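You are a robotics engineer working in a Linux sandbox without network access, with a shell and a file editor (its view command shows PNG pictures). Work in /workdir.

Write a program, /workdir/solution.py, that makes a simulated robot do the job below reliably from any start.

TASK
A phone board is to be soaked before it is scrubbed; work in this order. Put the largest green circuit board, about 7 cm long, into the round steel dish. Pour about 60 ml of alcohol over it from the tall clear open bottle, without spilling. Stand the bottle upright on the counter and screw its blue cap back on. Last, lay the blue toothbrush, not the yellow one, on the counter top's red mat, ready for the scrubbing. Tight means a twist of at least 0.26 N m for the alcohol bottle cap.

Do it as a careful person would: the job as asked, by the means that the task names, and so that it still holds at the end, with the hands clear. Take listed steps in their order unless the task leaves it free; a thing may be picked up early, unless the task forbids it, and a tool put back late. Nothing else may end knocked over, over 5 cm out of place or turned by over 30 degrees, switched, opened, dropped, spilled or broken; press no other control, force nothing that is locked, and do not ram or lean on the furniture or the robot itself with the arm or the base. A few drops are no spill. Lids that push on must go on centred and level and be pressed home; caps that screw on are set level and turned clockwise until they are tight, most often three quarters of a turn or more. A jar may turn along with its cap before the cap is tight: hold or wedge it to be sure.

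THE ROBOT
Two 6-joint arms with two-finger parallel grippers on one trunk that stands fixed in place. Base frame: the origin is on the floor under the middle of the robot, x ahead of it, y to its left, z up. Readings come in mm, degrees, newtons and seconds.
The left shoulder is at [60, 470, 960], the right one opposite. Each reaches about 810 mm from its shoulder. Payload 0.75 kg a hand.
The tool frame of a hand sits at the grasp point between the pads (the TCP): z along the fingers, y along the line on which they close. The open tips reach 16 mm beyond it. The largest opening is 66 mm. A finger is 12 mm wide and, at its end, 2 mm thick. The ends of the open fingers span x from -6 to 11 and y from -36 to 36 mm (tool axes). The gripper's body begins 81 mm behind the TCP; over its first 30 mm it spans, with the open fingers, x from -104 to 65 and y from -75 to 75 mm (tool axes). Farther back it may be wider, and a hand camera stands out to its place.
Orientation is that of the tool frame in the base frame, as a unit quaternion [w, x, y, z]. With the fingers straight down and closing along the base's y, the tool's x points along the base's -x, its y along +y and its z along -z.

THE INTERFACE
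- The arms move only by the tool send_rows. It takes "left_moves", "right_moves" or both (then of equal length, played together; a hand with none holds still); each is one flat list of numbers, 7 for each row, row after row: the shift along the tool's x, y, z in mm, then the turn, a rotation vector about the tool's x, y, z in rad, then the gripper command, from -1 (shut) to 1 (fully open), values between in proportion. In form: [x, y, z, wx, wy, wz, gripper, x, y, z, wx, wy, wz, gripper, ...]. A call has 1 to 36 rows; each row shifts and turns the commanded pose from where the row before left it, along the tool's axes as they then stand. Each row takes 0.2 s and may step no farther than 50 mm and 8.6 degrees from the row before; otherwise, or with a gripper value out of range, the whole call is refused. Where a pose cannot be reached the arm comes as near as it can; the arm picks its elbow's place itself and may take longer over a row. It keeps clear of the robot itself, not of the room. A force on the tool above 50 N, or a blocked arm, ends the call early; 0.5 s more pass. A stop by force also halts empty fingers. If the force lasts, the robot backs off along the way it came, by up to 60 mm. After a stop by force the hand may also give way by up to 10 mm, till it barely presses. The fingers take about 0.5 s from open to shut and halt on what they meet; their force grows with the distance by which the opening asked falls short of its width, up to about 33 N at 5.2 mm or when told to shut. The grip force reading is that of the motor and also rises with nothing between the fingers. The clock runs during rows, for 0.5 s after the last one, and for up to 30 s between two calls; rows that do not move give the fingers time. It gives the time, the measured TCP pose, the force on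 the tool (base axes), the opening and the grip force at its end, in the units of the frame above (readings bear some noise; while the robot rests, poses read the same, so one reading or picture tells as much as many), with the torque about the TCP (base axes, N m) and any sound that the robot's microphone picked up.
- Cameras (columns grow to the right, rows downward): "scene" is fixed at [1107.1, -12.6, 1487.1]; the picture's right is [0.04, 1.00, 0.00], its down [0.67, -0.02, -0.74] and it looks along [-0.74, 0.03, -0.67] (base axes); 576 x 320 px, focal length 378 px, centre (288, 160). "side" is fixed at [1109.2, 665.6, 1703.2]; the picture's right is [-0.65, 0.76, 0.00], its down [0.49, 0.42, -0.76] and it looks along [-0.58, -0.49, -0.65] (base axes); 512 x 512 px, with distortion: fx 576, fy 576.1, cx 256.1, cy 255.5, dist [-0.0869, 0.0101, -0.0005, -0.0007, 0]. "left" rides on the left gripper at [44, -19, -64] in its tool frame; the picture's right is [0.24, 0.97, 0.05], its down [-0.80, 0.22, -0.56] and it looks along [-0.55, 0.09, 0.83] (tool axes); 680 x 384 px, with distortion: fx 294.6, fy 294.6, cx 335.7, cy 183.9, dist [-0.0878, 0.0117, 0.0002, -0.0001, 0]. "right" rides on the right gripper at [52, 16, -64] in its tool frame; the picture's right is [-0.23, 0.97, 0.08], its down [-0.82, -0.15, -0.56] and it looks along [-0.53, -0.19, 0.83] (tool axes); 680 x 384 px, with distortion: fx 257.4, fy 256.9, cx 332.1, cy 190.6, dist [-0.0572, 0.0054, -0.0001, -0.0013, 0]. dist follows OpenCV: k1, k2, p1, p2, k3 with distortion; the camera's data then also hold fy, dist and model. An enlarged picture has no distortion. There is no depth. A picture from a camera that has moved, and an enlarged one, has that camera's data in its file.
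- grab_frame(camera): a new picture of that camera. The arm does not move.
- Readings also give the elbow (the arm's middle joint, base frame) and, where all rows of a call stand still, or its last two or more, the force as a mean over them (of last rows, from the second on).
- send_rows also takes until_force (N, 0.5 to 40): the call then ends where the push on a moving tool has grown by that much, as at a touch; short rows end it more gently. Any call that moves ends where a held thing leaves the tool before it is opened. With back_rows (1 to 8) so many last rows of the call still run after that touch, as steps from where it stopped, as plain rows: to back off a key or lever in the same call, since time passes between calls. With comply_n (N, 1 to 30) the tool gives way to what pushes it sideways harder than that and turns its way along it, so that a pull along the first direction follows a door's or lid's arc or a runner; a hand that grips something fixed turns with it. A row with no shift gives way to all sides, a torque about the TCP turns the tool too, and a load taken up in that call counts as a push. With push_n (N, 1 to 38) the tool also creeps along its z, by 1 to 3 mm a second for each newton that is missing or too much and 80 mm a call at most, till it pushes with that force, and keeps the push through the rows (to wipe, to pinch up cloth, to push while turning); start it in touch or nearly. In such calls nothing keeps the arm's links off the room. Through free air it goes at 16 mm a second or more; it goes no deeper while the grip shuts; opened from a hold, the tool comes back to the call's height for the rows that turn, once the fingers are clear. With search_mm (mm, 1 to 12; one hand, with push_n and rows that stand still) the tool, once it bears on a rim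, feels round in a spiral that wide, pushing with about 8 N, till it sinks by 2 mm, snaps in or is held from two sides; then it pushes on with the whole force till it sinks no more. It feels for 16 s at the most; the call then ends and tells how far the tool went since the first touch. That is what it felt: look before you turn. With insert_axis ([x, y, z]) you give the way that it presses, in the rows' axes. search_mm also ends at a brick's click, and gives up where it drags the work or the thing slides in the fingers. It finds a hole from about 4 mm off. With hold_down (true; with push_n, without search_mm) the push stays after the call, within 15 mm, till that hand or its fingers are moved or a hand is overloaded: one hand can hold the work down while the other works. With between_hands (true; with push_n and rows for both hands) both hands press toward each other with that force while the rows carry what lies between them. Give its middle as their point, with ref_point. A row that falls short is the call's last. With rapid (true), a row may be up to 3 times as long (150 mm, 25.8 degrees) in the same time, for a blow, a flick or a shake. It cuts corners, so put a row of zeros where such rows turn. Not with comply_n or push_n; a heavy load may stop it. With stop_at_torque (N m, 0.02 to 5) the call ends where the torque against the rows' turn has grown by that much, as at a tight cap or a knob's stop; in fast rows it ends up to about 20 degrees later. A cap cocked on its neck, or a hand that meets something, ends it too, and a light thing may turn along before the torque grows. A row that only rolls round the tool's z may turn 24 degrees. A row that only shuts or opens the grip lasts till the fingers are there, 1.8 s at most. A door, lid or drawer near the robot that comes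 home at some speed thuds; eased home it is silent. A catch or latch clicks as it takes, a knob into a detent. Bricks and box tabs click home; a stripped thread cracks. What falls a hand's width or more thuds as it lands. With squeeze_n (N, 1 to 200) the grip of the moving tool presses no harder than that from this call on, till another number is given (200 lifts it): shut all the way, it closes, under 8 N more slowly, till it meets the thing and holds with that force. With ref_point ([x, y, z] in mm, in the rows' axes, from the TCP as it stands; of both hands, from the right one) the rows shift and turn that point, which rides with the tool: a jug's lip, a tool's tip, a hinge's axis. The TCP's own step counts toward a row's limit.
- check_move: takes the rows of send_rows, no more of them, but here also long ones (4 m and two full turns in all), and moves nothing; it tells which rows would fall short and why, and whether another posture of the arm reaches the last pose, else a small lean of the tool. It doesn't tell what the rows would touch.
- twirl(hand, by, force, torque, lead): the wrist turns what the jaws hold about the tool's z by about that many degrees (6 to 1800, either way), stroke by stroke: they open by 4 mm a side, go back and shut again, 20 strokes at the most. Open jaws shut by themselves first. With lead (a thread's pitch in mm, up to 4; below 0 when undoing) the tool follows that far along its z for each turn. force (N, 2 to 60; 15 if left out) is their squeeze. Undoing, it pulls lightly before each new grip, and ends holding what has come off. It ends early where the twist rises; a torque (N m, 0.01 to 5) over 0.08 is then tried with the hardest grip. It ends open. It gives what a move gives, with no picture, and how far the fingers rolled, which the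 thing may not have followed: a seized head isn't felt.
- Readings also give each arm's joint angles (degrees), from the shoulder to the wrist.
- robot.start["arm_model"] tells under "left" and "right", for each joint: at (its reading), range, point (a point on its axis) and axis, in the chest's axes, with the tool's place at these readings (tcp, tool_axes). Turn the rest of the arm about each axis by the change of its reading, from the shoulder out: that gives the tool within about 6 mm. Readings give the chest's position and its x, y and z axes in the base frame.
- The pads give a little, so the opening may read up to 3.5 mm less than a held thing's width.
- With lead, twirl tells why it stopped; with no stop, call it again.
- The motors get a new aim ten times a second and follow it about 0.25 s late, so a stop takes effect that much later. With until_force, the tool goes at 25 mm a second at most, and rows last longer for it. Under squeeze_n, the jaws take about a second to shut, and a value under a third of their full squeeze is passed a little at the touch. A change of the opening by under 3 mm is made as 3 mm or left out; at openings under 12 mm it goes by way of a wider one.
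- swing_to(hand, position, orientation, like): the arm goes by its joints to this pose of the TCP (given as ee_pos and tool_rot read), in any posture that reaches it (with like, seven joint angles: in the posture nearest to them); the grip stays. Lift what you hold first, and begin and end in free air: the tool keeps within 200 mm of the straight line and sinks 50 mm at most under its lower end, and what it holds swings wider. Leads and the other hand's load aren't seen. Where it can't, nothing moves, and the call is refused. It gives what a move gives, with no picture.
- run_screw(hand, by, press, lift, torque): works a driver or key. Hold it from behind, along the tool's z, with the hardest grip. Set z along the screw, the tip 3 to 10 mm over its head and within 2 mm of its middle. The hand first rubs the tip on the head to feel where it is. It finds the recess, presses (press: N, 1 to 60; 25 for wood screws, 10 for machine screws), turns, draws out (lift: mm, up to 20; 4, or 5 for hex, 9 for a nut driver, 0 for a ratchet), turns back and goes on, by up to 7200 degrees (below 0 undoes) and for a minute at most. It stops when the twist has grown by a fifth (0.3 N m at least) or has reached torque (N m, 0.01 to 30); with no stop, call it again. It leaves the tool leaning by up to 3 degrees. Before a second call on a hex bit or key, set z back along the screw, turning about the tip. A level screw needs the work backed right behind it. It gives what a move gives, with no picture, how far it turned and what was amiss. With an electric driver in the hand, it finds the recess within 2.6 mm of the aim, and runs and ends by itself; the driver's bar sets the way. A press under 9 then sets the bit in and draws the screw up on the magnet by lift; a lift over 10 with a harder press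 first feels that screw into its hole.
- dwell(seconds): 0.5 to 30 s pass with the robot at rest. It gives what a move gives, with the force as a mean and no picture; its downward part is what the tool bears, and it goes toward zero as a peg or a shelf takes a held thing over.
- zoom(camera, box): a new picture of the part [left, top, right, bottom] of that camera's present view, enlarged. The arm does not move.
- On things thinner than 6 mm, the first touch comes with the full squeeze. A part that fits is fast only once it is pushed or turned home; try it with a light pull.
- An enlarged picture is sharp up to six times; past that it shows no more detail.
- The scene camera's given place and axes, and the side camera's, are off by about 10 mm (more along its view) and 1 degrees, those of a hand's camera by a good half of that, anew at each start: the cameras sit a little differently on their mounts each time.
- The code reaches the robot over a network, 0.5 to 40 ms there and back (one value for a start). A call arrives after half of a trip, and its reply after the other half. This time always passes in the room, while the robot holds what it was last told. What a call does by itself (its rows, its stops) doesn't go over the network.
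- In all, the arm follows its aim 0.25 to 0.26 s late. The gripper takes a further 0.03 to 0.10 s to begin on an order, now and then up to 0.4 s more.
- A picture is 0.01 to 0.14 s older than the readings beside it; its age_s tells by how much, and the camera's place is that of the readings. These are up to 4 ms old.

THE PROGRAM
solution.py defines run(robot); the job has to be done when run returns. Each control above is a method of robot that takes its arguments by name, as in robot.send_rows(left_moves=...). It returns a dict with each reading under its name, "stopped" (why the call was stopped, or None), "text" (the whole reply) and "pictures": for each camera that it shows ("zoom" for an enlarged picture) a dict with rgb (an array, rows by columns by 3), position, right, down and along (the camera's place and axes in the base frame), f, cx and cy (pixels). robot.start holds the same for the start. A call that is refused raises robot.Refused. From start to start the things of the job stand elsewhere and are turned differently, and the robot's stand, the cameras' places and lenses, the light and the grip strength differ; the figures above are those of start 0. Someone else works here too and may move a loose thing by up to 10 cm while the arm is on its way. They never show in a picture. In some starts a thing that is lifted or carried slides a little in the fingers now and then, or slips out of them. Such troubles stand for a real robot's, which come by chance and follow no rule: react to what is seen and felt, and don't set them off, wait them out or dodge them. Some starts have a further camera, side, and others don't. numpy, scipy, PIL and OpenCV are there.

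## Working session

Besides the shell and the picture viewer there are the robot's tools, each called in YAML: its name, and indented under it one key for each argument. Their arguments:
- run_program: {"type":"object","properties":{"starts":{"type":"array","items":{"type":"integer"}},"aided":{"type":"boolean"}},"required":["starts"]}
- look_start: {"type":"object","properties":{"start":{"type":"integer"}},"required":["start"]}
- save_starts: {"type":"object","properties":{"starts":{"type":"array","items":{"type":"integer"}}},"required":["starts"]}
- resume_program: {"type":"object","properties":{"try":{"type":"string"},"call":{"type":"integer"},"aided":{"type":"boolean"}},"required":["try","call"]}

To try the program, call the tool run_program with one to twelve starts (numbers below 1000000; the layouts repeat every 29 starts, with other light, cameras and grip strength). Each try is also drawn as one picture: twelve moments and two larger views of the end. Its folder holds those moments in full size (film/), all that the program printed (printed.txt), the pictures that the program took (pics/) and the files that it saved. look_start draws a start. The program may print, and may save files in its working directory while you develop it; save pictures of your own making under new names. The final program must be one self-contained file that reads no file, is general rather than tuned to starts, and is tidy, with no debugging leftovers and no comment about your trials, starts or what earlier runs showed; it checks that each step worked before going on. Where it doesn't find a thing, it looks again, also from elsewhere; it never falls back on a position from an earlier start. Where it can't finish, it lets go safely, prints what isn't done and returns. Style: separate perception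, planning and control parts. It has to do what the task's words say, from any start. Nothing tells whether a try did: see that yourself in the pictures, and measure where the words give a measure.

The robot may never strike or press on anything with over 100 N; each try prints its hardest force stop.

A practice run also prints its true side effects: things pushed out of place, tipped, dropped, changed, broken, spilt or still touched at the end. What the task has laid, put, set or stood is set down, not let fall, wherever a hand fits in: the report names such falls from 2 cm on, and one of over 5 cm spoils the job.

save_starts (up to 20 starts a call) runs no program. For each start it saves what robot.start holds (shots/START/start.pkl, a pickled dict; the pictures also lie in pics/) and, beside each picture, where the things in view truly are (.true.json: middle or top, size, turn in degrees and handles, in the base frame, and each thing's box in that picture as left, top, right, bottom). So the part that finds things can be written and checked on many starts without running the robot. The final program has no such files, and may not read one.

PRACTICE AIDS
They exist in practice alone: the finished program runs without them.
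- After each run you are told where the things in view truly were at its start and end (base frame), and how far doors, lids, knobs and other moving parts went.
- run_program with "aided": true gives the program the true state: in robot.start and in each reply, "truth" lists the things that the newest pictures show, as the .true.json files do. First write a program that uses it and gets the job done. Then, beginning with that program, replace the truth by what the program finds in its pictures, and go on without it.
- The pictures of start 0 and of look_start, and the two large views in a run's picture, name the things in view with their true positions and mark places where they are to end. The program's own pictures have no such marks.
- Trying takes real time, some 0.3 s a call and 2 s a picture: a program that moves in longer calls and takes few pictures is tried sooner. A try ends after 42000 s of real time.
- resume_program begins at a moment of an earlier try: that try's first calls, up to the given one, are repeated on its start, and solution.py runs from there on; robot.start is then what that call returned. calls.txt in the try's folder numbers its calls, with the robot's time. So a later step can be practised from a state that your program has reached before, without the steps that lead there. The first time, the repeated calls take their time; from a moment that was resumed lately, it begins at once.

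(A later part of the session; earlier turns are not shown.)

```bash
cd /workdir && cat src/30_detect.py
```

```text
# ======================================================================================
# Perception: finding the things
# ======================================================================================
# A thing's frame has its origin in the middle of its underside, z up and x along its length.

BOARD_HALF_WIDTH, BOARD_THICKNESS, SHIELD_HEIGHT = 21.2, 0.9, 2.2
# The bright shield frame that stands on the board, as one line.
SHIELD = np.array([(-19.3, -4.5), (-25.3, -3.9), (-24.7, 17.5), (32.3, 15.9), (31.1, -3.9),
                   (5.7, -3.8), (4.8, -15.6), (-20, -15.5), (-19.3, -4.5), (-9.4, -5), (-9, 16.8)])
DISH_RADIUS, DISH_HEIGHT = 49.0, 42.0
CAP_RADIUS, CAP_HEIGHT = 15.0, 16.0
BOTTLE_RADIUS, BOTTLE_HEIGHT, BOTTLE_WALL, NECK_RADIUS = 28.8, 148.0, 0.8, 11.8
BOTTLE_PROFILE = ([0, 96, 100, 105, 110, 120, 125, 128, 148],
                  [28.8, 28.8, 28.2, 26.3, 23, 16, 12.9, 11.9, 11.8])
LOW_STRIPE, TOP_STRIPE, NECK_RING, RING_RADIUS = (30.9, 35.1), (86.4, 90.5), (130.9, 132.6), 14.4
BRUSH_PROFILE = ([-92, -85, -68, -55, -30, 0, 60, 80, 92], [2, 6, 6, 3.2, 3.5, 7, 6.5, 4, 1.5])


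def band(u, v, *limits):
    """Mask of the rings between successive pairs of radii."""
    return np.searchsorted(limits, np.hypot(u, v), side="right") % 2 == 1


def slab(u, v, half_length, half_width):
    return (np.abs(u) < half_length) & (np.abs(v) < half_width)


def brush_shape(u, v, margin):
    return slab(u, v, 92 + margin, np.interp(u, *BRUSH_PROFILE) + margin)


def board_shape(u, v, margin):
    """The board is a rectangle with two corners of one long side cut out."""
    return (slab(u + 1.5, v, 25 + margin, BOARD_HALF_WIDTH + margin)
            | slab(u - 1.5, v - 8, 32.5 + margin, 13.3 + margin))


def shield_points(step):
    """Points along the board's shield frame, and its direction at each."""
    shares = [np.arange(step / 2, norm(b - a), step) for a, b in zip(SHIELD, SHIELD[1:])]
    ways = np.repeat(unit(np.diff(SHIELD, axis=0)), [len(s) for s in shares], axis=0)
    starts = np.repeat(SHIELD[:-1], [len(s) for s in shares], axis=0)
    return starts + np.concatenate(shares)[:, None] * ways, ways


def pattern(name, u, v):
    """How a thing looks from above: layers of (height, cue, where it shows, where it doesn't)."""
    if name == "cap":
        return [(CAP_HEIGHT, "blue", band(u, v, 0, 14), band(u, v, 17, 26))]
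    if name == "dish":
        return [(DISH_HEIGHT, "edge", band(u, v, 47.5, 50), band(u, v, 42, 45, 53, 56))]
    if name == "bottle":
        return [(np.mean(TOP_STRIPE), "blue", band(u, v, 27.5, 30.5), band(u, v, 19, 23, 35, 39)),
                (np.mean(NECK_RING), "blue", band(u, v, 12, 15), band(u, v, 0, 8, 19, 22))]
    if name == "board":
        return [(2, "circuit", board_shape(u, v, 0), board_shape(u, v, 12) & ~board_shape(u, v, 2))]
    if name == "shield":
        aside = cKDTree(shield_points(0.5)[0]).query(np.stack([u, v], -1), distance_upper_bound=4)[0]
        return [(SHIELD_HEIGHT, "dark", (aside > 1.6) & (aside < 3.2) & board_shape(u, v, -1),
                 aside < 0.7)]
    if name == "brush":
        return [(6, "blue", brush_shape(u, v, -0.5) & (u > -62),
                 brush_shape(u, v, 9) & ~brush_shape(u, v, 1.5))]
    return [(2, "red", slab(u, v, 108, 52), slab(u, v, 120, 64) & ~slab(u, v, 110, 54))]


def arcs(eye, radius, z, inward, side=0):
    """Edge points of a level circle, each with a step along it and a step to its inner side.

    A side of 1 keeps the part that faces the eye, and -1 the part that faces away.
    """
    points, outward = circle(radius, z), circle(1, 0)
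    keep = side * ((eye - points) * outward).sum(1) >= 0
    return np.stack([points, np.cross(UP, outward), inward[0] * outward + inward[1] * UP], 1)[keep]


def sides(xs, half_widths, z):
    """Edge points, as from arcs, of the two long sides of a flat thing."""
    return np.array([[[x, side * half, z], [1, 0, 0], [0, -side, 0]]
                     for x, half in zip(xs, half_widths) for side in (1, -1)])


def disc_outline(eye, radius, bottom, top):
    near, far = (bottom, top) if eye[2] > top else (top, bottom)
    return np.vstack([arcs(eye, radius, near, (-1, 0), 1), arcs(eye, radius, far, (-1, 0), -1)])


def outline(name, eye):
    """The edges of a thing as seen from an eye in its frame, and the cue that rises inward."""
    if name == "cap":
        return "blueness", disc_outline(eye, CAP_RADIUS, 0, CAP_HEIGHT - 0.5)
    if name == "dish":
        return "dark", arcs(eye, DISH_RADIUS, DISH_HEIGHT, (0, 0))
    if name == "neck":
        return "blueness", disc_outline(eye, RING_RADIUS, *NECK_RING)
    if name == "bottle":
        ring = disc_outline(eye, RING_RADIUS, *NECK_RING)
        if eye[2] < TOP_STRIPE[1]:
            share = (TOP_STRIPE[1] + 2 - eye[2]) / (NECK_RING[0] - eye[2])
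            ring = ring[norm((eye + share * (ring[:, 0] - eye))[:, :2]) > BOTTLE_RADIUS]
        return "blueness", np.vstack([
            arcs(eye, BOTTLE_RADIUS, LOW_STRIPE[0], (0, 1), 1),
            arcs(eye, BOTTLE_RADIUS, LOW_STRIPE[1], (0, -1), 1),
            arcs(eye, BOTTLE_RADIUS, TOP_STRIPE[0], (0, 1), 1),
            arcs(eye, BOTTLE_RADIUS, TOP_STRIPE[1], (0, -1), int(eye[2] < TOP_STRIPE[1])), ring])
    if name == "board":
        points, ways = (np.insert(part, 2, z, axis=1)
                        for part, z in zip(shield_points(5), (SHIELD_HEIGHT, 0)))
        frame = [np.stack([points + 0.7 * away, ways, away], 1)
                 for away in (np.cross(UP, ways), np.cross(ways, UP))]
        return "dark", np.vstack([*frame, sides(range(-21, 22, 3), [BOARD_HALF_WIDTH] * 15, 1)])
    xs = np.arange(-56, 84, 4)
    return "blueness", sides(xs, np.interp(xs, *BRUSH_PROFILE), 5)


def grid(low, high, step):
    """Level grid of (x, y) over a rectangle."""
    return np.stack(np.meshgrid(*(np.arange(a, b, step) for a, b in zip(low, high)),
                                indexing="ij"), -1)


def overhead(views, cue, cells, z):
    """A cue's mean over the views on a level plane, as if seen from above, and where it is seen."""
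    points = np.insert(cells.astype(float), 2, z, axis=-1)
    total, count = np.zeros((2, *cells.shape[:2]), np.float32)
    for view in views:
        values = view.sample(cue, view.project(points))
        total += np.nan_to_num(values)
        count += np.isfinite(values)
    return total / np.maximum(count, 1), count > 0


def search(name, views, z, low, high, yaws, step=2.0):
    """Where a thing that stands at height z best matches its pattern: (frame, score)."""
    reach = {"shield": 42, "brush": 104, "mat": 136}.get(name, 60)
    cells = grid(np.subtract(low, reach), np.add(high, reach), step)
    offsets = grid([-reach] * 2, [reach + 1] * 2, step)
    maps = [np.dstack(overhead(views, cue, cells, z + height))
            for height, cue, *_ in pattern(name, *offsets.T)]

    def mean_under(mask, seen, unseen):
        total, share = cv2.filter2D(seen.astype(np.float32), -1, mask / mask.sum()).T
        return ((total + 0.3 * unseen * (1 - share)) / (0.3 + 0.7 * share)).T

    best = (None, -np.inf)
    inner = np.s_[int(reach / step):-int(reach / step)]
    for yaw in yaws:
        u, v = np.moveaxis(offsets @ rot("z", yaw)[:2, :2], -1, 0)
        score = np.sum([mean_under(on, seen, 0) - mean_under(off, seen, 1)
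                        for seen, (*_, on, off) in zip(maps, pattern(name, u, v))], 0)[inner, inner]
        top = np.unravel_index(score.argmax(), score.shape)
        if score[top] > best[1]:
            best = pose(rot("z", yaw), [*cells[inner, inner][top], z]), score[top]
    return best


def trace_edges(name, view, frame, reach):
    """Look for a thing's edges within reach (mm) of where its frame puts them.

    Returns the edge points that were found, their pixels, the edges' normals in the picture
    and the number of points that were in sight.
    """
    cue, edges = outline(name, apply(inverse(frame), view.eye))
    pixels, along, inward = (view.project(apply(frame, edges[:, 0] + 0.1 * step))
                             for step in (0, edges[:, 1], edges[:, 2]))
    normals = unit((along - pixels) @ [[0, 1], [-1, 0]])
    sense = np.sign(((inward - pixels) * normals).sum(1, keepdims=True))
    blur = max(1.0, view.focal[0] / 600)
    span = max(reach * view.focal[0] / norm(view.eye - frame[:3, 3]), 2 * blur)
    steps = np.linspace(-span, span, 41)
    ahead, behind = (view.sample(cue, pixels[:, None] + (steps + s)[:, None] * normals[:, None])
                     for s in (blur, -blur))
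    rise = np.where(sense == 0, np.abs(ahead - behind), sense * (ahead - behind))
    in_sight = np.isfinite(rise).all(1)
    peak = (np.nan_to_num(rise) * (1 - 0.4 * (steps / span) ** 2)).argmax(1)
    around = np.take_along_axis(rise, np.clip(peak[:, None] + [-1, 0, 1], 0, 40), 1)
    found = np.isfinite(around).all(1) & (around[:, 1] > 0.07) & (peak % 40 > 0)
    return (edges[found, 0], (pixels + steps[peak, None] * normals)[found], normals[found],
            np.sum(in_sight | found))


def fit_outline(name, views, frame, doubt, reaches=(4, 2.5, 1.5), axes=np.eye(3)):
    """Move a thing's frame until its edges lie on those in the views.

    doubt tells how far the frame may be off along and about the given axes.
    Returns the new frame and the share of the edge points in sight that bear it out.
    """
    middle = apply(frame, [0, 0, 75 if name == "bottle" else 0])
    change, start = np.zeros(6), frame

    def moved(change):
        shift, turn = (change * doubt).reshape(2, 3) @ axes.T
        return pose(from_rotvec(turn), middle + shift) @ shifted(start, -middle)

    def misses(change, traces):
        frame = moved(change)
        return np.concatenate([
            ((view.project(apply(frame, points)) - pixels) * normals).sum(1)
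            / (0.4 + view.focal[0] * (0.001 + 0.3 / norm(view.eye - middle)))
            for view, (points, pixels, normals, _) in zip(views, traces)] + [change])

    for reach in reaches:
        traces = [trace_edges(name, view, moved(change), reach) for view in views]
        fit = least_squares(misses, change, args=(traces,), loss="cauchy", max_nfev=12)
        change = fit.x
    in_sight = max(sum(trace[3] for trace in traces), 24)
    return moved(change), np.sum(np.abs(fit.fun[:-6]) < 2) / in_sight


LEAST_SCORE = {"board": 0.5, "dish": 0.2, "bottle": 0.35, "cap": 0.5, "brush": 0.45, "mat": 0.5}
WORKSPACE = ((230, -560), (720, 540))


def find_shield(views, board):
    """The board's frame and its score by the shield frame alone, from a rough place."""
    x, y, z = board[:3, 3]
    return search("shield", views, z, (x - 16, y - 16), (x + 16, y + 16), range(0, 360, 3), 1.0)


def locate(name, views, counter, near=None, reach=130, height_doubt=0.0):
    """The frame of a thing on the counter, near a place or anywhere; None if it isn't seen."""
    low, high = WORKSPACE if near is None else (near[:2] - reach, near[:2] + reach)
    yaws = {"board": range(0, 360, 6), "brush": range(0, 360, 3), "mat": range(0, 180, 3)}
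    frame, score = search(name, views, counter, low, high, yaws.get(name, [0]))
    support = 1.0
    if name not in ("mat", "board"):
        doubt = [2, 2, height_doubt, 0, 0, 4 * (name == "brush")]
        frame, support = fit_outline(name, views, frame, doubt)
    note("locate", name, len(views), score, support, frame[:3, 3], heading(frame[:3, 0]))
    return frame if score > LEAST_SCORE[name] and support > 0.45 else None


def confirm(name, views, frame):
    """The refined frame of a thing that is still about where it was; otherwise None."""
    score, reaches, found = np.inf, (7, 3.5, 1.5), frame
    if name == "board":
        (found, score), reaches = find_shield(views, frame), (2.5, 1.5)
    doubt = [3, 3, 2 * (name in ("board", "bottle")), 0, 0, 4 * (name in ("board", "brush"))]
    found, support = fit_outline(name, views, found, doubt, reaches)
    note("confirm", name, score, support, (found - frame)[:3, 3], apart(found, frame)[1])
    return found if score > 0.2 and support > 0.5 else None


def in_fingers(name, views, frame, tool):
    """The frame of a held thing, which may have slid between the pads; None if unsure."""
    found, support = fit_outline(name, views, frame, [4, 1, 4, 0.7, 5, 0.7], (6, 3, 1.5),
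                                 tool[:3, :3])
    note("fingers", name, support, (inverse(tool) @ (found - frame) @ [0, 0, 70 * (name == "bottle"), 1])[:3], to_rotvec(found[:3, :3] @ frame[:3, :3].T) @ tool[:3, :3])
    return found if support > 0.5 else None


def board_in_dish(view, dish):
    """Whether the dish's smooth floor shows the board's many small parts."""
    cells = grid([-22, -22], [23, 23], 1)
    busy, seen = (layer[norm(cells) < 22]
                  for layer in overhead([view], "edge", cells + dish[:2, 3], dish[2, 3] + 4))
    note("busy", busy.sum() / max(seen.sum(), 500))
    return busy.sum() > 0.5 * max(seen.sum(), 500)


def mat_share(view, brush):
    """How much of the ground in sight round the brush's frame is the mat; NaN if too little shows."""
    cells = grid([-102, -22], [103, 23], 2)
    around = cells[~brush_shape(*np.moveaxis(cells, -1, 0), 9)]
    red = view.sample("red", view.project(apply(brush, np.insert(around, 2, 0, axis=1)))[None])
    note("red", np.nansum(red) / max(np.isfinite(red).sum(), 1), np.isfinite(red).sum())
    return np.nanmean(red) if np.isfinite(red).sum() > 80 else np.nan


def rough_counter_height(points):
    """The counter lies just under the level at which most feature points gather."""
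    levels = np.arange(650, 900, 0.5)
    crowd = np.exp(-0.5 * ((points[:, 2:] - levels) / 2.5) ** 2).sum(0)
    return levels[crowd.argmax()] - 4


class Ground:
    """Map of the counter: where it is bare, and where other things stand on it."""

    STEP = 4.0
    LOW, HIGH = np.array([200, -680]), np.array([820, 680])

    def __init__(self, views, counter, things):
        cells = grid(self.LOW, self.HIGH, self.STEP)
        cover, seen = overhead(views, "cover", cells, counter)
        bare = seen & (cover < 0.4)
        bare |= ~ndimage.binary_opening(~bare, iterations=2, border_value=1)
        labels = ndimage.label(ndimage.binary_opening(bare, iterations=5))[0]
        bare = labels == np.bincount(labels.ravel(), labels.ravel() > 0).argmax()
        others = ~bare & (np.cumsum(bare, 0) > 0)
        for name, frame in things.items():
            u, v = np.moveaxis((cells - frame[:2, 3]) @ frame[:2, :2], -1, 0)
            others &= ~{"mat": slab(u, v, 114, 80), "brush": slab(u, v, 98, 12),
                        "dish": band(u, v, 0, 92), "bottle": band(u, v, 0, 70),
                        "board": band(u, v, 0, 50), "cap": band(u, v, 0, 35)}[name]
        others = ndimage.binary_opening(others, iterations=3)
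        top = cv2.fillConvexPoly(np.zeros(bare.shape, np.uint8),
                                 cv2.convexHull(cv2.findNonZero(bare.astype(np.uint8))), 1) > 0
        u, v = np.moveaxis((cells - things["mat"][:2, 3]) @ things["mat"][:2, :2], -1, 0)
        depth = ndimage.distance_transform_edt
        self.bare_radius = self.STEP * depth(top & ~others & ~slab(u, v, 112, 56))
        self.clutter_distance = self.STEP * (depth(~others) - depth(others))

    def read(self, layer, points):
        cells = (np.atleast_2d(points)[:, :2] - self.LOW) / self.STEP
        return ndimage.map_coordinates(layer, cells.T, order=1, mode="nearest")


@dataclass
class Scene:
    """What is known of the counter and the things of the job."""

    counter: float
    ground: Ground = None
    things: dict = field(default_factory=dict)
```

```bash
cd /workdir && cat src/40_level.py src/50_plan.py
```

```text
def far_wall(view, bottle, angles, heights):
    """The inside of the bottle's far wall, seen through its shoulder and rolled out flat.

    Returns its log colours (heights by angles) and a mask of what is in sight.
    """
    eye = apply(inverse(bottle), view.eye)
    around, z = np.meshgrid(np.radians(heading(-eye) + angles), heights)
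    radius = BOTTLE_RADIUS - BOTTLE_WALL / 2
    points = np.stack([radius * np.cos(around), radius * np.sin(around), z], -1)
    rays = eye - points
    across = -2 * (points * rays)[..., :2].sum(-1) / (rays[..., :2] ** 2).sum(-1)
    over_label = z + across * rays[..., 2] > TOP_STRIPE[1] + 1
    pixels = view.project(apply(bottle, points)).astype(np.float32)
    logs = np.log(cv2.remap(view.rgb, pixels, None, cv2.INTER_CUBIC) + np.float32(10))
    return logs, over_label & np.isfinite(view.sample("dark", pixels))


def line_scores(evidence, angles, step):
    """For each row of a rolled-out wall, the mean evidence along its best slanted circle."""
    rows, columns = np.indices(evidence.shape, np.float32)
    scores = []
    for slant in np.arange(-3, 3.1, 0.25) / step:
        lines = cv2.remap(evidence.astype(np.float32), columns,
                          rows + np.float32(slant * np.sin(np.radians(angles))), cv2.INTER_LINEAR)
        scores.append(np.nansum(lines, 1) / (np.isfinite(lines).sum(1) + 0.2 * len(angles)))
    return np.max(scores, 0)


def volume_seen(view, bottle, least, most, step=0.2):
    """The millilitres in the upright bottle, within limits; None if they don't show clearly.

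    The label hides the level from the side. From above, the liquid shows against the far
    wall as a step to a lighter, greener shade, which is measured from the label's top stripe.
    """
    bottle, support = fit_outline("bottle", [view], bottle, [3, 3, 3, 2, 2, 0], (7, 4, 2, 1.5))
    angles, heights = np.arange(-50, 50, 0.5), np.arange(16, 92, step)
    logs, in_sight = far_wall(view, bottle, angles, heights)

    def drop(picture, mm, columns):
        return -ndimage.gaussian_filter(picture, (mm / step, columns), (1, 0)) / step

    light = ndimage.gaussian_filter(logs.mean(2), 1)
    stripe = line_scores(ramp(drop(light, 0.5, 1), 0, 1), angles, step)
    stripe = heights[np.argmax(stripe * (np.abs(heights - TOP_STRIPE[0]) < 3))]
    volumes = (heights + TOP_STRIPE[0] - stripe - 2) * np.pi * (BOTTLE_RADIUS - BOTTLE_WALL) ** 2 / 1000
    unlettered = cv2.morphologyEx(light, cv2.MORPH_CLOSE,
                                  cv2.getStructuringElement(cv2.MORPH_ELLIPSE, (15, 15)))
    evidence = (np.clip(drop(unlettered, 0.4, 2) / 0.12, -1, 1)
                + np.clip(drop(logs @ [-1, 1.4, -0.4], 1, 4) / 0.025, -1, 1))
    scores = line_scores(np.where(in_sight, evidence, np.nan), angles, step)
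    scores *= (least < volumes) & (volumes < most) & (heights < stripe - 3)
    volume = volumes[scores.argmax()]
    margin = scores.max() - scores[np.abs(volumes - volume) > 6].max()
    note("wall", support, stripe, volume, scores.max(), margin, lambda: (logs, in_sight, drop(unlettered, 0.4, 2), drop(logs @ [-1, 1.4, -0.4], 1, 4), scores))
    return volume if support > 0.5 and margin > 0.25 else None


# ======================================================================================
# Planning
# ======================================================================================

WIDEST_GAP = 66.0
FINGERTIP = np.array([3.0, 0.0, 16.0])
PLATFORM_FRONT, PLATFORM_TOP = 208.0, 880.0
CLUTTER_HEIGHT = 112.0
SAFE_TILT = 66.0
ROW_SECONDS, PAUSE_ROWS = 0.2, 4
# The flow over the lip in ml/s for each squared millilitre of excess, and the usual lag in ml.
WEIR_FLOW, LIP_LAG = 0.009, 8.0

# Openings (to take, to let go) and the height from which each thing is put down.
GAPS = {"board": (38, 38), "cap": (48, 42), "brush": (28, 22), "bottle": (66, 66)}
HOVER = {"board": 66, "cap": 26, "brush": 36}
# Upright cylinders (x, radius, height) that enclose each thing.
HULLS = {"board": [(-14, 29, 4), (14, 29, 4)], "dish": [(0, 50, 43)], "cap": [(0, 15.5, 16)],
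         "bottle": [(0, 29.5, 106), (0, 25, 114), (0, 20, 122), (0, 15.5, 151)],
         "brush": [(x, 9, 14) for x in range(-84, 85, 14)], "mat": []}
# Points on the skin of the things that are carried.
SKINS = {"board": wire(box((-31, 31), (-21, 21), (0, 4)), 22),
         "brush": wire(box((-92, 92), (-5, 5), (2, 12)), 22),
         "cap": np.vstack([circle(CAP_RADIUS, z, 10) for z in (0, CAP_HEIGHT)]),
         "bottle": np.vstack([circle(np.interp(z, *BOTTLE_PROFILE), z, 12)
                              for z in (0, 25, 50, 75, 96, 103, 110, 117, 124, 148)])}
# Hand poses (x, y, z, azimuth, dip, roll) of the left arm, mirrored for the right, which
# cover the counter and turn every joint enough for the calibration.
SURVEY = [(410, 400, 1160, 30, 50, -160), (590, 370, 1040, 0, 40, 140),
          (380, 80, 1160, 20, 40, 180), (360, 280, 1040, 20, 40, 160),
          (340, 280, 1160, -40, 50, 60), (470, 400, 1040, -20, 40, 0),
          (300, 60, 1160, 0, 70, 60), (520, 290, 1040, -50, 80, -100),
          (310, -20, 1080, -10, 40, 0), (420, 390, 1160, -80, 50, 180),
          (440, 380, 1160, -50, 40, 180), (360, 380, 1160, -20, 50, -140)]
REST = (340, 400, 1090, -55, 90, 0)


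def mirrored(hand, x, y, z, azimuth, dip, roll):
    side = 1 if hand == "left" else -1
    return pose(pointing(side * azimuth, dip, side * roll), [x, side * y, z])


def rest_posture(arm):
    return arm.model.postures(mirrored(arm.hand, *REST))[0]


def fine_steps(model, a, b, mm, degrees):
    """Postures after a up to b, so close that the tool steps at most mm and degrees."""
    count = int(np.abs(b - a).max() / (2 * degrees)) + 1
    while True:
        steps = np.linspace(a, b, count + 1)
        tools = [model.tool(q) for q in steps]
        worst = np.max([np.divide(apart(*pair), (mm, degrees)) for pair in zip(tools, tools[1:])])
        if worst <= 1:
            return list(steps[1:])
        count = int(count * worst) + 1


def trace(model, q, tools):
    """Postures that lead from q in straight lines through the tool poses, or None."""
    path = []
    for before, after in zip([model.tool(q), *tools], tools):
        for tool in between(before, after, 15, 5):
            nearest = model.solve(tool, q)
            if nearest is None or np.abs(nearest - q).max() > 16:
                return None
            path.append(q := nearest)
    return path


def top_grasp(x, z, yaw, lean=0.0, roll=0.0):
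    """Tool pose in a thing's frame, from above, with the fingertips at x and height z."""
    turn = rot("x", roll) @ pointing(yaw, 90 - lean)
    return pose(turn, [x, 0, z + 6 * abs(np.sin(np.radians(lean)))]) @ pose(None, -FINGERTIP)


def side_grasp(azimuth, dip, height):
    """Tool pose in the bottle's frame."""
    return pose(pointing(azimuth, dip), height * UP) @ pose(None, [0, 0, 4])


def backed_off(tool):
    """The pose from which a side grasp is approached."""
    return shifted(tool, 12 * UP - 70 * unit(tool[:3, 2] * [1, 1, 0]))


def pouring(dish, azimuth, tilt):
    """The bottle's frame when tipped toward an azimuth, with its lip low over the dish."""
    back = np.interp(tilt, [0, 30, SAFE_TILT], [82, 42, 14])
    frame = pose(rot("y", tilt), [-back, 0, 0]) @ pose(None, [-NECK_RADIUS, 0, -BOTTLE_HEIGHT])
    heights = np.arange(BOTTLE_HEIGHT)
    x, _, z = apply(frame, np.c_[np.interp(heights, *BOTTLE_PROFILE), 0 * heights, heights]).T
    floor = np.interp(-x - DISH_RADIUS, [4, 9, 11], [DISH_HEIGHT + 7, DISH_HEIGHT, 14])
    return pose(rot("z", azimuth), dish[:3, 3] + np.max(floor - z) * UP) @ frame


def volume_kept(tilt):
    """The millilitres that stay in the bottle when it is held at a tilt for long."""
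    z = np.arange(1.5, BOTTLE_HEIGHT)
    radii = np.interp(z, *BOTTLE_PROFILE) - BOTTLE_WALL
    edge = np.clip((radii[-1] - (BOTTLE_HEIGHT - z) / np.tan(np.radians(tilt))) / radii, -1, 1)
    return np.sum(radii ** 2 * (np.arccos(edge) - edge * np.sqrt(1 - edge ** 2))) / 1000


def tilt_keeping(volume):
    return brentq(lambda tilt: volume_kept(tilt) - np.clip(volume, 5, 250), 60, 110)


def volume_after(volume, tilts, lag):
    """What is left after one row at each tilt; lag is the excess that clings to the lip."""
    for tilt in tilts:
        volume -= ROW_SECONDS * WEIR_FLOW * max(volume - volume_kept(tilt) - lag, 0) ** 2
    return volume


def dose_tilts(volume, rest, lag):
    """Tilts, one a row, that pour a volume down to a rest: the slow way in and the way out."""
    brim = tilt_keeping(volume)

    def profile(top):
        return ([*np.arange(brim - 3, brim), *np.linspace(brim, top, int((top - brim) / 0.36) + 2)],
                [*[top] * 14, *(top - np.cumsum([1, 2, 3, 3, 3, 3]))])

    def excess(top):
        way_in, way_out = profile(top)
        return volume_after(volume, [*way_in, *[top] * PAUSE_ROWS, *way_out], lag) - rest

    return profile(min(brim + np.arange(0.5, 13, 0.05), key=lambda top: abs(excess(top))))


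def height_in_dish(grasp, gap):
    """How low the board goes in the dish before fingers opened to a gap meet the rim."""
    points = apply(grasp, np.vstack([wire(part, 1.5) for part in finger_parts(gap)]))
    outside = norm(points[:, :2]) > DISH_RADIUS - 1
    return max(DISH_HEIGHT - points[outside, 2].min(), 2)


@lru_cache
def hand_points(model, gap):
    body = body_parts(gap, model.mount[:3, 3])
    return np.unique(np.vstack([wire(part, 18) for part in finger_parts(gap)]
                               + [wire(part, 28) for part in body]), axis=0)


def arm_points(model, q, gap):
    """Points on the hand and along the forearm, and the radius that goes with each."""
    elbow, wrist, tool = model.links(q)
    hand = apply(tool, hand_points(model, round(gap)))
    return np.vstack([hand, np.linspace(wrist, elbow, 9)]), np.r_[np.zeros(len(hand)), [42] * 9]


@dataclass
class Choice:
    """A planned way to take or put a thing: the posture to start from and the pose to reach."""

    cost: float
    q: np.ndarray
    tool: np.ndarray


class Planner:
    """Chooses grasps and collision-free paths. It only reads the arms' state."""

    def __init__(self, scene):
        self.scene = scene

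    def checker(self, arm, gap=None, held=None, skip=(), others=()):
        """A function that tells a posture's distance from known things and from clutter.

        held is the carried thing's (name, frame in the tool); others are postures that the
        other arm is going to take.
        """
        scene = self.scene
        gap = arm.gap if gap is None else gap
        skip = {*skip, *(held or ())[:1]}
        hulls = np.array([[*apply(frame, [x, 0, height]), radius]
                          for name, frame in scene.things.items() if name not in skip
                          for x, radius, height in HULLS[name]] + [[0, 0, 0, 0]])
        other_points, other_radii = map(np.concatenate, zip(*(
            arm_points(arm.other.model, q, WIDEST_GAP) for q in others or [arm.other.q])))
        trees = [(cKDTree(other_points[other_radii == r]), r) for r in np.unique(other_radii)]

        def room(q):
            points, radii = arm_points(arm.model, q, gap)
            if held:
                points = np.vstack([points, apply(arm.model.tool(q) @ held[1], SKINS[held[0]])])
                radii = np.r_[radii, np.zeros(len(points) - len(radii))]
            x, y, z = points.T
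            aside = np.hypot(x[:, None] - hulls[:, 0], y[:, None] - hulls[:, 1]) - hulls[:, 3]
            known = [np.maximum(aside, z[:, None] - hulls[:, 2]).min(1), z - scene.counter + 12,
                     np.maximum(x - PLATFORM_FRONT, z - PLATFORM_TOP)]
            known += [tree.query(points, distance_upper_bound=140)[0] - r for tree, r in trees]
            clutter = np.maximum(scene.ground.read(scene.ground.clutter_distance, points),
                                 z - scene.counter - CLUTTER_HEIGHT)
            return np.array([np.min(known - radii), np.min(clutter - radii)])

        return room

    @staticmethod
    def risk(arm, room, path):
        """The cost of passing close to things or to joint limits; infinite for a collision."""
        if path is None:
            return np.inf
        known, clutter = np.min([room(q) for q in path[::-2]], axis=0)
        slack = min(min(arm.model.slack(q), abs(q[4]) - 5) for q in path)
        if known < 2:
            return np.inf
        return 4 * max(12 - known, 0) + 2 * max(4 - clutter, 0) + 2 * max(9 - slack, 0)

    def approach(self, arm, room, options, back, wrists=(1,)):
        """The best of several (cost, tool pose), reached in a straight line from back(pose).

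        wrists holds the signs that the wrist's pitch may have.
        """
        best = Choice(np.inf, None, None)
        for cost, tool in sorted(options, key=lambda option: option[0]):
            if cost >= best.cost:
                break
            for q in arm.model.postures(back(tool)):
                if arm.model.slack(q) > 2 and np.sign(q[4]) in wrists:
                    path = trace(arm.model, q, [tool])
                    total = cost + self.risk(arm, room, path and [q, *path])
                    best = min(best, Choice(total, q, tool), key=lambda choice: choice.cost)
        return best

    def route(self, arm, goal):
        """Postures from the arm's present one to a goal, over whatever stands between."""
        room = self.checker(arm, held=arm.held)
        ends = [arm.goal, goal]
        need = np.min([[28, 12], room(ends[0]) - 3, room(ends[1]) - 3], axis=0)
        best = (-np.inf, None)
        for via, lift in itertools.product(([], [rest_posture(arm)]), (0, 50, 110, 180, 260)):
            path = [self.raised(arm, ends[0], lift), *via, self.raised(arm, goal, lift), goal]
            spare = min(np.min(room(q) - need) for a, b in zip([ends[0], *path], path)
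                        for q in fine_steps(arm.model, a, b, 25, 12))
            if spare >= 0:
                return path
            best = max(best, (spare, path), key=lambda pair: pair[0])
        if best[0] < -6:
            raise Trouble(f"the {arm.hand} arm has no free way")
        return best[1]

    def raised(self, arm, q, height):
        """A posture like q with the tool at least so high over the counter."""
        tool = arm.model.tool(q)
        lift = max(self.scene.counter + height - tool[2, 3], 0) * UP
        inward = unit((arm.model.shoulder - tool[:3, 3]) * [1, 1, 0])
        found = (arm.model.solve(shifted(tool, lift + pull * inward), q) for pull in (0, 20, 50, 90))
        return next((p for p in found if p is not None), q) if lift.any() else q

    def vantage(self, arm, target, dip, distance, avoid=(), others=(), beside=None):
        """A posture from which the arm's camera sees a target, but not along given azimuths.

        beside is a second point that is to show in the picture, to one side of the target.
        """
        room = self.checker(arm, held=arm.held, others=others)
        blockers, radii = arm_points(arm.other.model, arm.other.q, arm.other.gap)
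        if "bottle" in self.scene.things:
            bottle = apply(self.scene.things["bottle"], np.outer(range(0, 150, 25), UP))
            if norm(bottle - target).min() > 30:
                blockers, radii = np.vstack([blockers, bottle]), np.r_[radii, [29] * len(bottle)]
        options = []
        for azimuth, drop in itertools.product(range(-180, 180, 15), (0, -6, 12)):
            sight = pointing(azimuth, dip - drop)[:, 2]
            nearer = (target - blockers) @ sight > 40
            free = (norm(np.cross(blockers - target, sight)) - radii)[nearer].min(initial=99)
            cost = 8 * abs(drop) + 8 * max(55 - free, 0)
            cost += sum(8 * max(60 - abs(wrap(azimuth - other)), 0) for other in avoid)
            for roll in range(0, 360, 30):
                camera = pose(pointing(azimuth, dip - drop, roll) @ rot("x", -18),
                              target - distance * sight)
                _, y, z = apply(inverse(camera), target if beside is None else beside)
                total = cost + 2000 * max(abs(y / z + 0.3) - 0.12, 0)
                for q in arm.model.postures(camera @ inverse(arm.model.mount))[:1]:
                    if arm.model.slack(q) > 5 and q[4] > 15:
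                        options.append((total + np.abs(q - arm.q) @ [1, 1, 1, 0.5, 0.5, 0.3], q))
        for _, q in sorted(options, key=lambda option: option[0]):
            if np.all(room(q) > [32, 15]):
                return q
        raise Trouble(f"the {arm.hand} camera finds no place to look from")

    def place(self, arm, name, grasp):
        """Where to put down the board or the brush, which is held with a given grasp."""
        room = self.checker(arm, GAPS[name][1], (name, inverse(grasp)),
                            ["dish"] if name == "board" else [])
        if name == "board":
            middle = self.scene.things["dish"][:3, 3] + height_in_dish(grasp, GAPS[name][1]) * UP
            options = [(0, pose(rot("z", yaw), middle) @ grasp) for yaw in range(0, 360, 10)]
            options = [(0.02 * apart(tool, arm.tool)[1], tool) for _, tool in options]
        else:
            mat = self.scene.things["mat"]
            front = -np.sign(mat[0, 1])
            options = [(abs(roll) + abs(skew) + abs(shift - 6), mat
                        @ pose(rot("z", yaw + skew) @ rot("x", roll), [0, front * shift, 7])
                        @ shifted(grasp, -5 * UP))
                       for yaw in (0, 180) for roll in range(-49, 50, 7)
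                       for shift, skew in ((6, 0), (6, 10), (6, -10), (18, 0), (18, 6), (18, -6), (28, 0))]
        return self.approach(arm, room, options, lambda tool: shifted(tool, HOVER[name] * UP))

    def pick(self, arm, name, others=()):
        """How to take the board, the cap or the brush from the counter.

        The board's own edge is too thin to pinch, so it is taken by its raised shield frame.
        The cap is taken with its axis on that of the wrist.
        """
        if name == "board":
            grasps = [(2 * abs(lean), top_grasp(0.15 * lean * way - 5, 1, 90 - 90 * way, lean))
                      for way in (1, -1) for lean in range(-25, 26, 5)]
        elif name == "brush":
            grasps = [(0.2 * x + 0.5 * abs(lean) + 1.5 * abs(roll),
                       top_grasp(x, 0.22 * abs(roll), yaw, lean, roll))
                      for x in (10, 40) for yaw in (0, 180) for lean in range(-30, 31, 15)
                      for roll in (-16, -8, 0, 8, 16)]
        else:
            grasps = [(0, pose(pointing(yaw, 90), (FINGERTIP[2] + 3) * UP))
                      for yaw in range(0, 360, 15)]
        room = self.checker(arm, GAPS[name][0], skip=[name], others=others)
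        best = Choice(np.inf, None, None)
        for cost, grasp in sorted(grasps, key=lambda option: option[0]):
            tool = self.scene.things[name] @ grasp
            cost += 0.03 * apart(tool, arm.tool)[1]
            if cost < best.cost:
                choice = self.approach(arm, room, [(cost, tool)], lambda t: shifted(t, 55 * UP))
                if choice.cost < best.cost and name != "cap":
                    choice.cost += self.place(arm, name, grasp).cost
                best = min(best, choice, key=lambda choice: choice.cost)
        return best

    def bottle_grasps(self, arm, bottle, cost, dip, height):
        """Side grasps of the bottle standing at a frame, as (cost, tool pose)."""
        outward = heading(bottle[:3, 3] - arm.model.shoulder)
        return [(cost + 0.2 * abs(abs(swing) - 30),
                 pose(None, bottle[:3, 3]) @ side_grasp(outward + swing, dip, height))
                for swing in range(-72, 73, 6)]

    def side_approach(self, arm, options, wrists=(1, -1), others=()):
        room = self.checker(arm, WIDEST_GAP, skip=["bottle"], others=others)
        return self.approach(arm, room, options, backed_off, wrists)

    def steady(self, arm):
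        """How to hold the standing bottle so that the other hand can take and turn the cap."""
        cost, others = 0, []
        if "cap" in self.scene.things:
            cap = self.pick(arm.other, "cap", [rest_posture(arm)])
            if cap.q is None:
                return cap
            cost, others = cap.cost, [cap.q, arm.other.model.solve(cap.tool, cap.q)]
        grasps = self.bottle_grasps(arm, self.scene.things["bottle"], cost, 10, 72)
        return self.side_approach(arm, grasps, others=others)

    def take_bottle(self, arm):
        """How to take the bottle so that it can be poured into the dish."""
        bottle = self.scene.things["bottle"]
        choices = [self.side_approach(arm, self.bottle_grasps(arm, bottle, *style), [wrist])
                   for style in ((0, 22, 64), (6, 10, 75), (12, 25, 78), (24, 10, 88))
                   for wrist in (1, -1)]
        for choice in sorted(choices, key=lambda choice: choice.cost):
            if choice.cost < np.inf and self.pour(
                    arm, arm.model.solve(choice.tool, choice.q), inverse(bottle) @ choice.tool):
                return choice
        return Choice(np.inf, None, None)

    def carry(self, arm, q, grasp, bottle):
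        """Postures that carry the upright bottle to a frame, as low as is free; or None."""
        room = self.checker(arm, held=("bottle", inverse(grasp)))
        ends = [arm.model.tool(q) @ inverse(grasp), bottle]
        for height in (14, 32, 60, 125):
            over = [shifted(end, (self.scene.counter + height - end[2, 3]) * UP) for end in ends]
            path = trace(arm.model, q, [frame @ grasp for frame in (*over, bottle)])
            if path:
                need = np.min([[14, 8], room(path[0]) - 2, room(path[-1]) - 2], axis=0)
                if all(np.all(room(step) >= need) for step in path):
                    return path
        return None

    def pour(self, arm, q, grasp):
        """The best way to pour from posture q, as a function from tilt to bottle frame."""
        dish = self.scene.things["dish"]
        room = self.checker(arm, held=("bottle", inverse(grasp)), skip=["dish", "board"])
        ways = []
        for azimuth, spin in itertools.product(range(-180, 180, 15), (-60, -40, 40, 60)):
            def frames(tilt, azimuth=azimuth, spin=spin):
                return pouring(dish, azimuth, tilt) @ pose(rot("z", spin - heading(grasp[:3, 2])))

            swing = abs(wrap(azimuth + spin - heading(arm.model.tool(q)[:3, 2])))
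            first = arm.model.solve(frames(0) @ grasp, q) if swing < 100 else None
            if first is not None:
                tools = [frames(tilt) @ grasp for tilt in range(0, 105, 8)]
                risk = self.risk(arm, room, trace(arm.model, first, tools))
                ways.append((risk + 0.1 * swing + 0.3 * (60 - abs(spin)), frames, tools))
        for cost, frames, tools in sorted(ways, key=lambda way: way[0]):
            path = self.carry(arm, q, grasp, frames(0)) if cost < np.inf else None
            if path and trace(arm.model, path[-1], tools):
                return frames
        return None

    def stand(self, arm, grasp, capper):
        """A path that stands the bottle on bare counter where both hands can work on it."""
        ground, things = self.scene.ground, self.scene.things
        now = arm.tool @ inverse(grasp)
        spots = grid((280, -240), (560, 200), 14).reshape(-1, 2)

        def gap_to(*points):
            return np.min([norm(spots - point[:2]) for point in points], axis=0)

        brush, mat = (gap_to(*apply(things[name], box((-70, 0, 70), [0], [0])))
                      for name in ("brush", "mat"))
        cap, dish = gap_to(things["cap"][:3, 3]), gap_to(things["dish"][:3, 3])
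        bare = ground.read(ground.bare_radius, spots)
        excess = np.maximum([gap_to(now[:3, 3]), gap_to(capper.model.shoulder) - 480, 115 - cap,
                             115 - dish, 110 - brush, 170 - mat, 55 - bare], 0)
        costs = [0.03, 0.4, 0.6, 0.5, 0.5, 0.3, 1.0] @ excess
        free = np.flatnonzero((bare > 38) & (cap > 75) & (dish > 88) & (brush > 60))
        best = (np.inf, None)
        for index in free[np.argsort(costs[free])]:
            if costs[index] + 8 >= best[0]:
                break
            bottle = pose(None, [*spots[index], self.scene.counter])
            if capper.model.solve(bottle @ top_grasp(0, BOTTLE_HEIGHT + 22, 0), capper.q) is None:
                continue
            later = Planner(replace(self.scene, things={**things, "bottle": bottle}))
            cost = costs[index] + later.steady(capper.other).cost
            for swing in (0, 25, -25, 50, -50) if cost < best[0] else ():
                frame = bottle @ pose(rot("z", heading(now[:3, 0]) + swing))
                total = self.side_approach(arm, [(cost + 0.1 * abs(swing), frame @ grasp)],
                                           [np.sign(arm.q[4])]).cost
                if total < best[0] and (path := self.carry(arm, arm.goal, grasp, frame)):
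                    best = (total, path)
        note("stand", best[0])
        return best[1]
```

```bash
cd /workdir && cat src/60_control.py
```

```text
# ======================================================================================
# Control
# ======================================================================================

class Arm:
    """Moves one arm along joint paths, making up for the sag and the play in its joints.

    A joint comes to rest short of its aim by a lead that depends on its load and on the way
    it last moved. The lead's three terms are learnt from the moves in free air; what they
    leave over at the present posture is kept as a trim.
    """

    LEAD = np.array([[0, 0.15, 0], [-0.19, 0.3, 0.13], [-0.1, 0.13, 0.08],
                     [-0.35, 0.14, 0.15], [-0.3, 0.18, 0.2], [0, 0.2, 0]])
    LEAD_DOUBT = np.array([[0.03, 0.1, 0.03]] * 3 + [[0.3, 0.1, 0.2]] * 3)

    def __init__(self, robot, hand):
        self.robot, self.hand = robot, hand
        self.nominal = ArmModel(robot.start, hand)
        self.model = self.nominal
        self.grip, self.held, self.least_gap = 1.0, None, 0.0
        self.other = None
        self.lead = self.LEAD.copy()
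        self.doubt = np.array([np.diag(row ** 2) for row in self.LEAD_DOUBT])
        self.read(robot.start)
        self.forget_aim()

    def read(self, reply):
        """Take in a reply; the rounded joint angles are sharpened by the position reading."""
        q = np.array(reply[self.hand + "_joint angles"])[ArmModel.MOVING]
        place = self.nominal.tool(q)[:3, 3]
        lever = np.transpose([(self.nominal.tool(q + step)[:3, 3] - place) / 0.1
                              for step in 0.1 * np.eye(6)])
        miss = reply[self.hand + "_ee_pos"] - place
        self.q = q + lever.T @ np.linalg.solve(lever @ lever.T + 10 * np.eye(3), miss)
        self.gap = reply[self.hand + "_finger_gap"]
        self.reply = reply

    @property
    def tool(self):
        return self.model.tool(self.q)

    def forget_aim(self):
        """After a stop the robot holds each arm where it is, so its aim can only be guessed."""
        self.goal, self.way, self.trim = self.q.copy(), np.zeros(6), np.zeros(6)
        self.aim, self.aim_known = self._aim_for(self.q), False

    def _terms(self, q, way):
        load = 1.7 if self.held and self.held[0] == "bottle" else 0.0
        torques = self.nominal.torques(q, load)
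        return np.c_[torques, way, way * np.abs(torques)]

    def _aim_for(self, q):
        return q + (self.lead * self._terms(q, self.way)).sum(1) + self.trim

    def _learn(self, moved):
        for joint in np.flatnonzero(moved):
            terms = self._terms(self.q, self.way)[joint]
            surprise = (self.aim - self.q)[joint] - self.lead[joint] @ terms
            if abs(surprise) < 0.7:
                spread = self.doubt[joint] @ terms
                gain = spread / (terms @ spread + 0.02)
                self.lead[joint] += gain * surprise
                self.doubt[joint] -= np.outer(gain, spread)

    def swing(self, q):
        """Go to a posture by the joints; this also makes the robot's command known exactly."""
        self.goal, self.way, self.trim = q, np.zeros(6), np.zeros(6)
        self.aim, self.aim_known = self._aim_for(q), True
        tool = self.nominal.tool(self.aim)
        self.read(self.robot.swing_to(
            hand=self.hand, position=tool[:3, 3].tolist(), like=np.insert(q, 2, 0).tolist(),
            orientation=Rotation.from_matrix(tool[:3, :3]).as_quat()[[3, 0, 1, 2]].tolist()))

    def regain_aim(self):
        if not self.aim_known:
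            self.swing(self.q)

    def send(self, aims, **options):
        """Command these joint aims, one a row."""
        for first in range(0, len(aims), 36):
            rows = []
            for aim in aims[first:first + 36]:
                step = inverse(self.nominal.tool(self.aim)) @ self.nominal.tool(aim)
                rows += [*step[:3, 3], *np.radians(to_rotvec(step[:3, :3])), self.grip]
                self.aim = np.array(aim)
            moves = {self.hand + "_moves": [float(value) for value in rows]}
            self.read(self.robot.send_rows(**moves, **options))
            note("sent", self.hand, self.aim, self.q, self.goal, self.way)
            if self.reply["stopped"]:
                self.forget_aim()
                self.other.forget_aim()
                raise Trouble(f"the {self.hand} arm stopped: {self.reply['stopped']}")
            if self.held and self.gap < self.least_gap:
                raise Trouble(f"the {self.held[0]} slipped from the {self.hand} hand")

    def play(self, goals):
        """Pass one goal posture a row."""
        aims = []
        for goal in goals:
            change = goal - self.goal
            self.way = np.clip(self.way + np.clip(change / 0.08, -1, 1), -1, 1)
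            self.trim = self.trim * np.exp(-np.abs(change[:5]).max() / 20)
            self.goal = goal
            aims += fine_steps(self.nominal, (aims or [self.aim])[-1], self._aim_for(goal), 49, 8.4)
        self.send(aims + aims[-1:])

    def follow(self, path, mm=36, degrees=7, free=True):
        """Go through the postures of a path, at about mm and degrees a row at the most."""
        steps = [self.goal]
        for q in path:
            steps += fine_steps(self.nominal, steps[-1], q, mm, degrees)
        tools = [self.nominal.tool(q) for q in steps]
        rows = np.maximum([np.divide(apart(*pair), (mm, degrees)).max()
                           for pair in zip(tools, tools[1:])],
                          np.abs(np.diff(steps, axis=0)).max(1) / 12)
        clock = np.r_[0, np.cumsum(rows + 1e-6)]
        pace = np.r_[0.5, np.ones(int(clock[-1])), 0.5]
        ticks = np.cumsum(pace) * clock[-1] / pace.sum()
        goals = np.transpose([np.interp(ticks, clock, joint) for joint in np.transpose(steps)])
        self.play([*goals, goals[-1]])
        if free and self.aim_known:
            self._learn((np.abs(self.way) == 1) & (np.abs(goals[-1] - goals[-2]) > 0.1))

    def path(self, tools):
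        """Postures that lead in straight lines through these tool poses."""
        path = trace(self.model, self.goal, tools)
        if path is None:
            raise Trouble(f"the {self.hand} arm doesn't reach")
        return path

    def line(self, *tools, mm=14, degrees=4, free=True):
        """Move the tool in straight lines through these poses."""
        self.follow(self.path(tools), mm, degrees, free)

    def touch_down(self, tool, beyond=8):
        """Lower the tool to a pose and on, until it or its load rests on something.

        Returns how high above that pose it came to rest.
        """
        height = np.inf
        for depth in range(0, beyond + 1, 2):
            self.line(shifted(tool, -depth * UP), mm=5, free=False)
            before, height = height, self.tool[2, 3] - tool[2, 3]
            note("touch", depth, (self.tool - tool)[:3, 3], self.reply[self.hand + "_ft_force"][2])
            if height + depth > 2.2 and before - height < 0.6:
                break
        self.relax()
        return height

    def creep(self, tool, mm=1.5):
        """Come to a nearby pose in free air, to within mm sideways.

        Each joint comes from one side, in ever shorter stages, and its aim is trimmed by
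        what it missed in the stage before. After a miss it steps back and comes again.
        """
        if np.any(np.greater(apart(self.tool, tool), (90, 25))):
            raise Trouble(f"the {self.hand} hand is far from where it should be")
        goal = self.path([tool])[-1]
        way, span = np.sign(goal - self.q), np.abs(goal - self.goal)
        backs, log = [np.maximum(0.6 * span, 0.5), np.maximum(0.2 * span, 0.2), 0], []
        for _ in range(6):
            for back in backs:
                stage = goal - way * back
                self.play([stage + left * (self.goal - stage) for left in (0.6, 0.3, 0.1, 0)])
                self.trim += 0.6 * np.clip(stage - self.q, -1, 1) * (self.way == way)
            log.append(round(norm((self.tool - tool)[:3, 3] * [1, 1, 0.5]), 1))
            if norm((self.tool - tool)[:3, 3] * [1, 1, 0.5]) < mm:
                break
            backs = [np.array([0.4, 0.8, 0.6, 0.6, 0.6, 0.6]), 0]
        note("creep", log, (self.tool - tool)[:3, 3], apart(self.tool, tool)[1])

    def relax(self):
        """Stay where the arm stands, pressing on nothing."""
        self.goal, self.way = self.q.copy(), np.zeros(6)
        self.play([self.goal])

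    def roll(self, degrees, rows, **options):
        """Turn the tool about its z, leaving the rest of the arm to the robot's own feel.

        Returns the twist on the tool in N m.
        """
        row = [0.0] * 5 + [float(np.radians(degrees) / rows), self.grip]
        moves = {self.hand + "_moves": row * rows + [0.0] * 6 + [self.grip]}
        self.read(self.robot.send_rows(**moves, **options))
        self.forget_aim()
        if self.reply["stopped"]:
            self.other.read(self.reply)
            self.other.forget_aim()
        note("roll", degrees, self.q[5], self.tool, self.gap, self.reply[self.hand + "_wrist_torque"][2], self.reply["stopped"])
        return -self.tool[:3, 2] @ self.reply[self.hand + "_wrist_torque"]

    def open_to(self, gap):
        self.grip, self.held = 2 * gap / WIDEST_GAP - 1, None
        self.send([self.aim] * 3)

    def take_hold(self, name, frame, gaps, squeeze):
        """Shut the fingers on a thing, which they move to their middle; check their gap."""
        self.grip = -1.0
        self.send([self.aim] * 5, squeeze_n=squeeze)
        note("hold", name, self.gap, (inverse(self.tool) @ frame)[:3, 3])
        if not gaps[0] < self.gap < gaps[1]:
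            raise Trouble(f"the {self.hand} hand missed the {name}")
        inside = inverse(self.tool) @ frame
        if name != "brush":
            inside[1, 3] = 0
        self.held, self.least_gap = (name, inside), 0.5 * self.gap - 2

    @property
    def load(self):
        """The frame of the held thing."""
        return self.tool @ self.held[1]

    @property
    def grasp(self):
        """The tool's pose in the frame of the held thing."""
        return inverse(self.held[1])

    @property
    def tilt(self):
        """How far the held thing leans from upright."""
        return np.degrees(np.arccos(self.load[2, 2]))

    def blockers(self, q, gap):
        """The parts of this hand, as point sets that may hide things from a camera."""
        return [apply(self.model.tool(q), wire(part, 6))
                for part in finger_parts(gap) + body_parts(gap, self.model.mount[:3, 3])]

    def _view(self, picture, hiders):
        postures = self.nominal.postures(picture_pose(picture) @ inverse(self.nominal.mount))
        q = min(postures, key=lambda p: np.abs(p - self.q).sum(), default=self.q)
        view = View(picture, self.model.camera(q), self.hand, q, self.gap)
        view.blockers = hiders
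        note("view", view)
        return view

    def look(self, at_load=False):
        """A picture; what the hand holds is masked out unless that is what it looks at."""
        hiders = self.blockers(self.q, self.gap)[:4]
        if at_load:
            hiders = hiders[int(self.model.mount[1, 3] < 0)::2]
        else:
            hiders += self.other.blockers(self.other.q, self.other.gap)
            hiders += [apply(self.load, SKINS[self.held[0]])] if self.held else []
        return self._view(self.robot.grab_frame(camera=self.hand)["pictures"][self.hand], hiders)

    def zoom(self, points):
        """An enlarged picture that holds these points."""
        whole = View(self.robot.start["pictures"][self.hand], self.model.camera(self.q))
        pixels = whole.project(points)
        low = np.clip(pixels.min(0), 0, whole.size - 20)
        high = np.clip(pixels.max(0), low + 20, whole.size)
        reply = self.robot.zoom(camera=self.hand, box=[int(value) for value in (*low, *high)])
        return self._view(reply["pictures"]["zoom"], self.blockers(self.q, self.gap)[:4])
```

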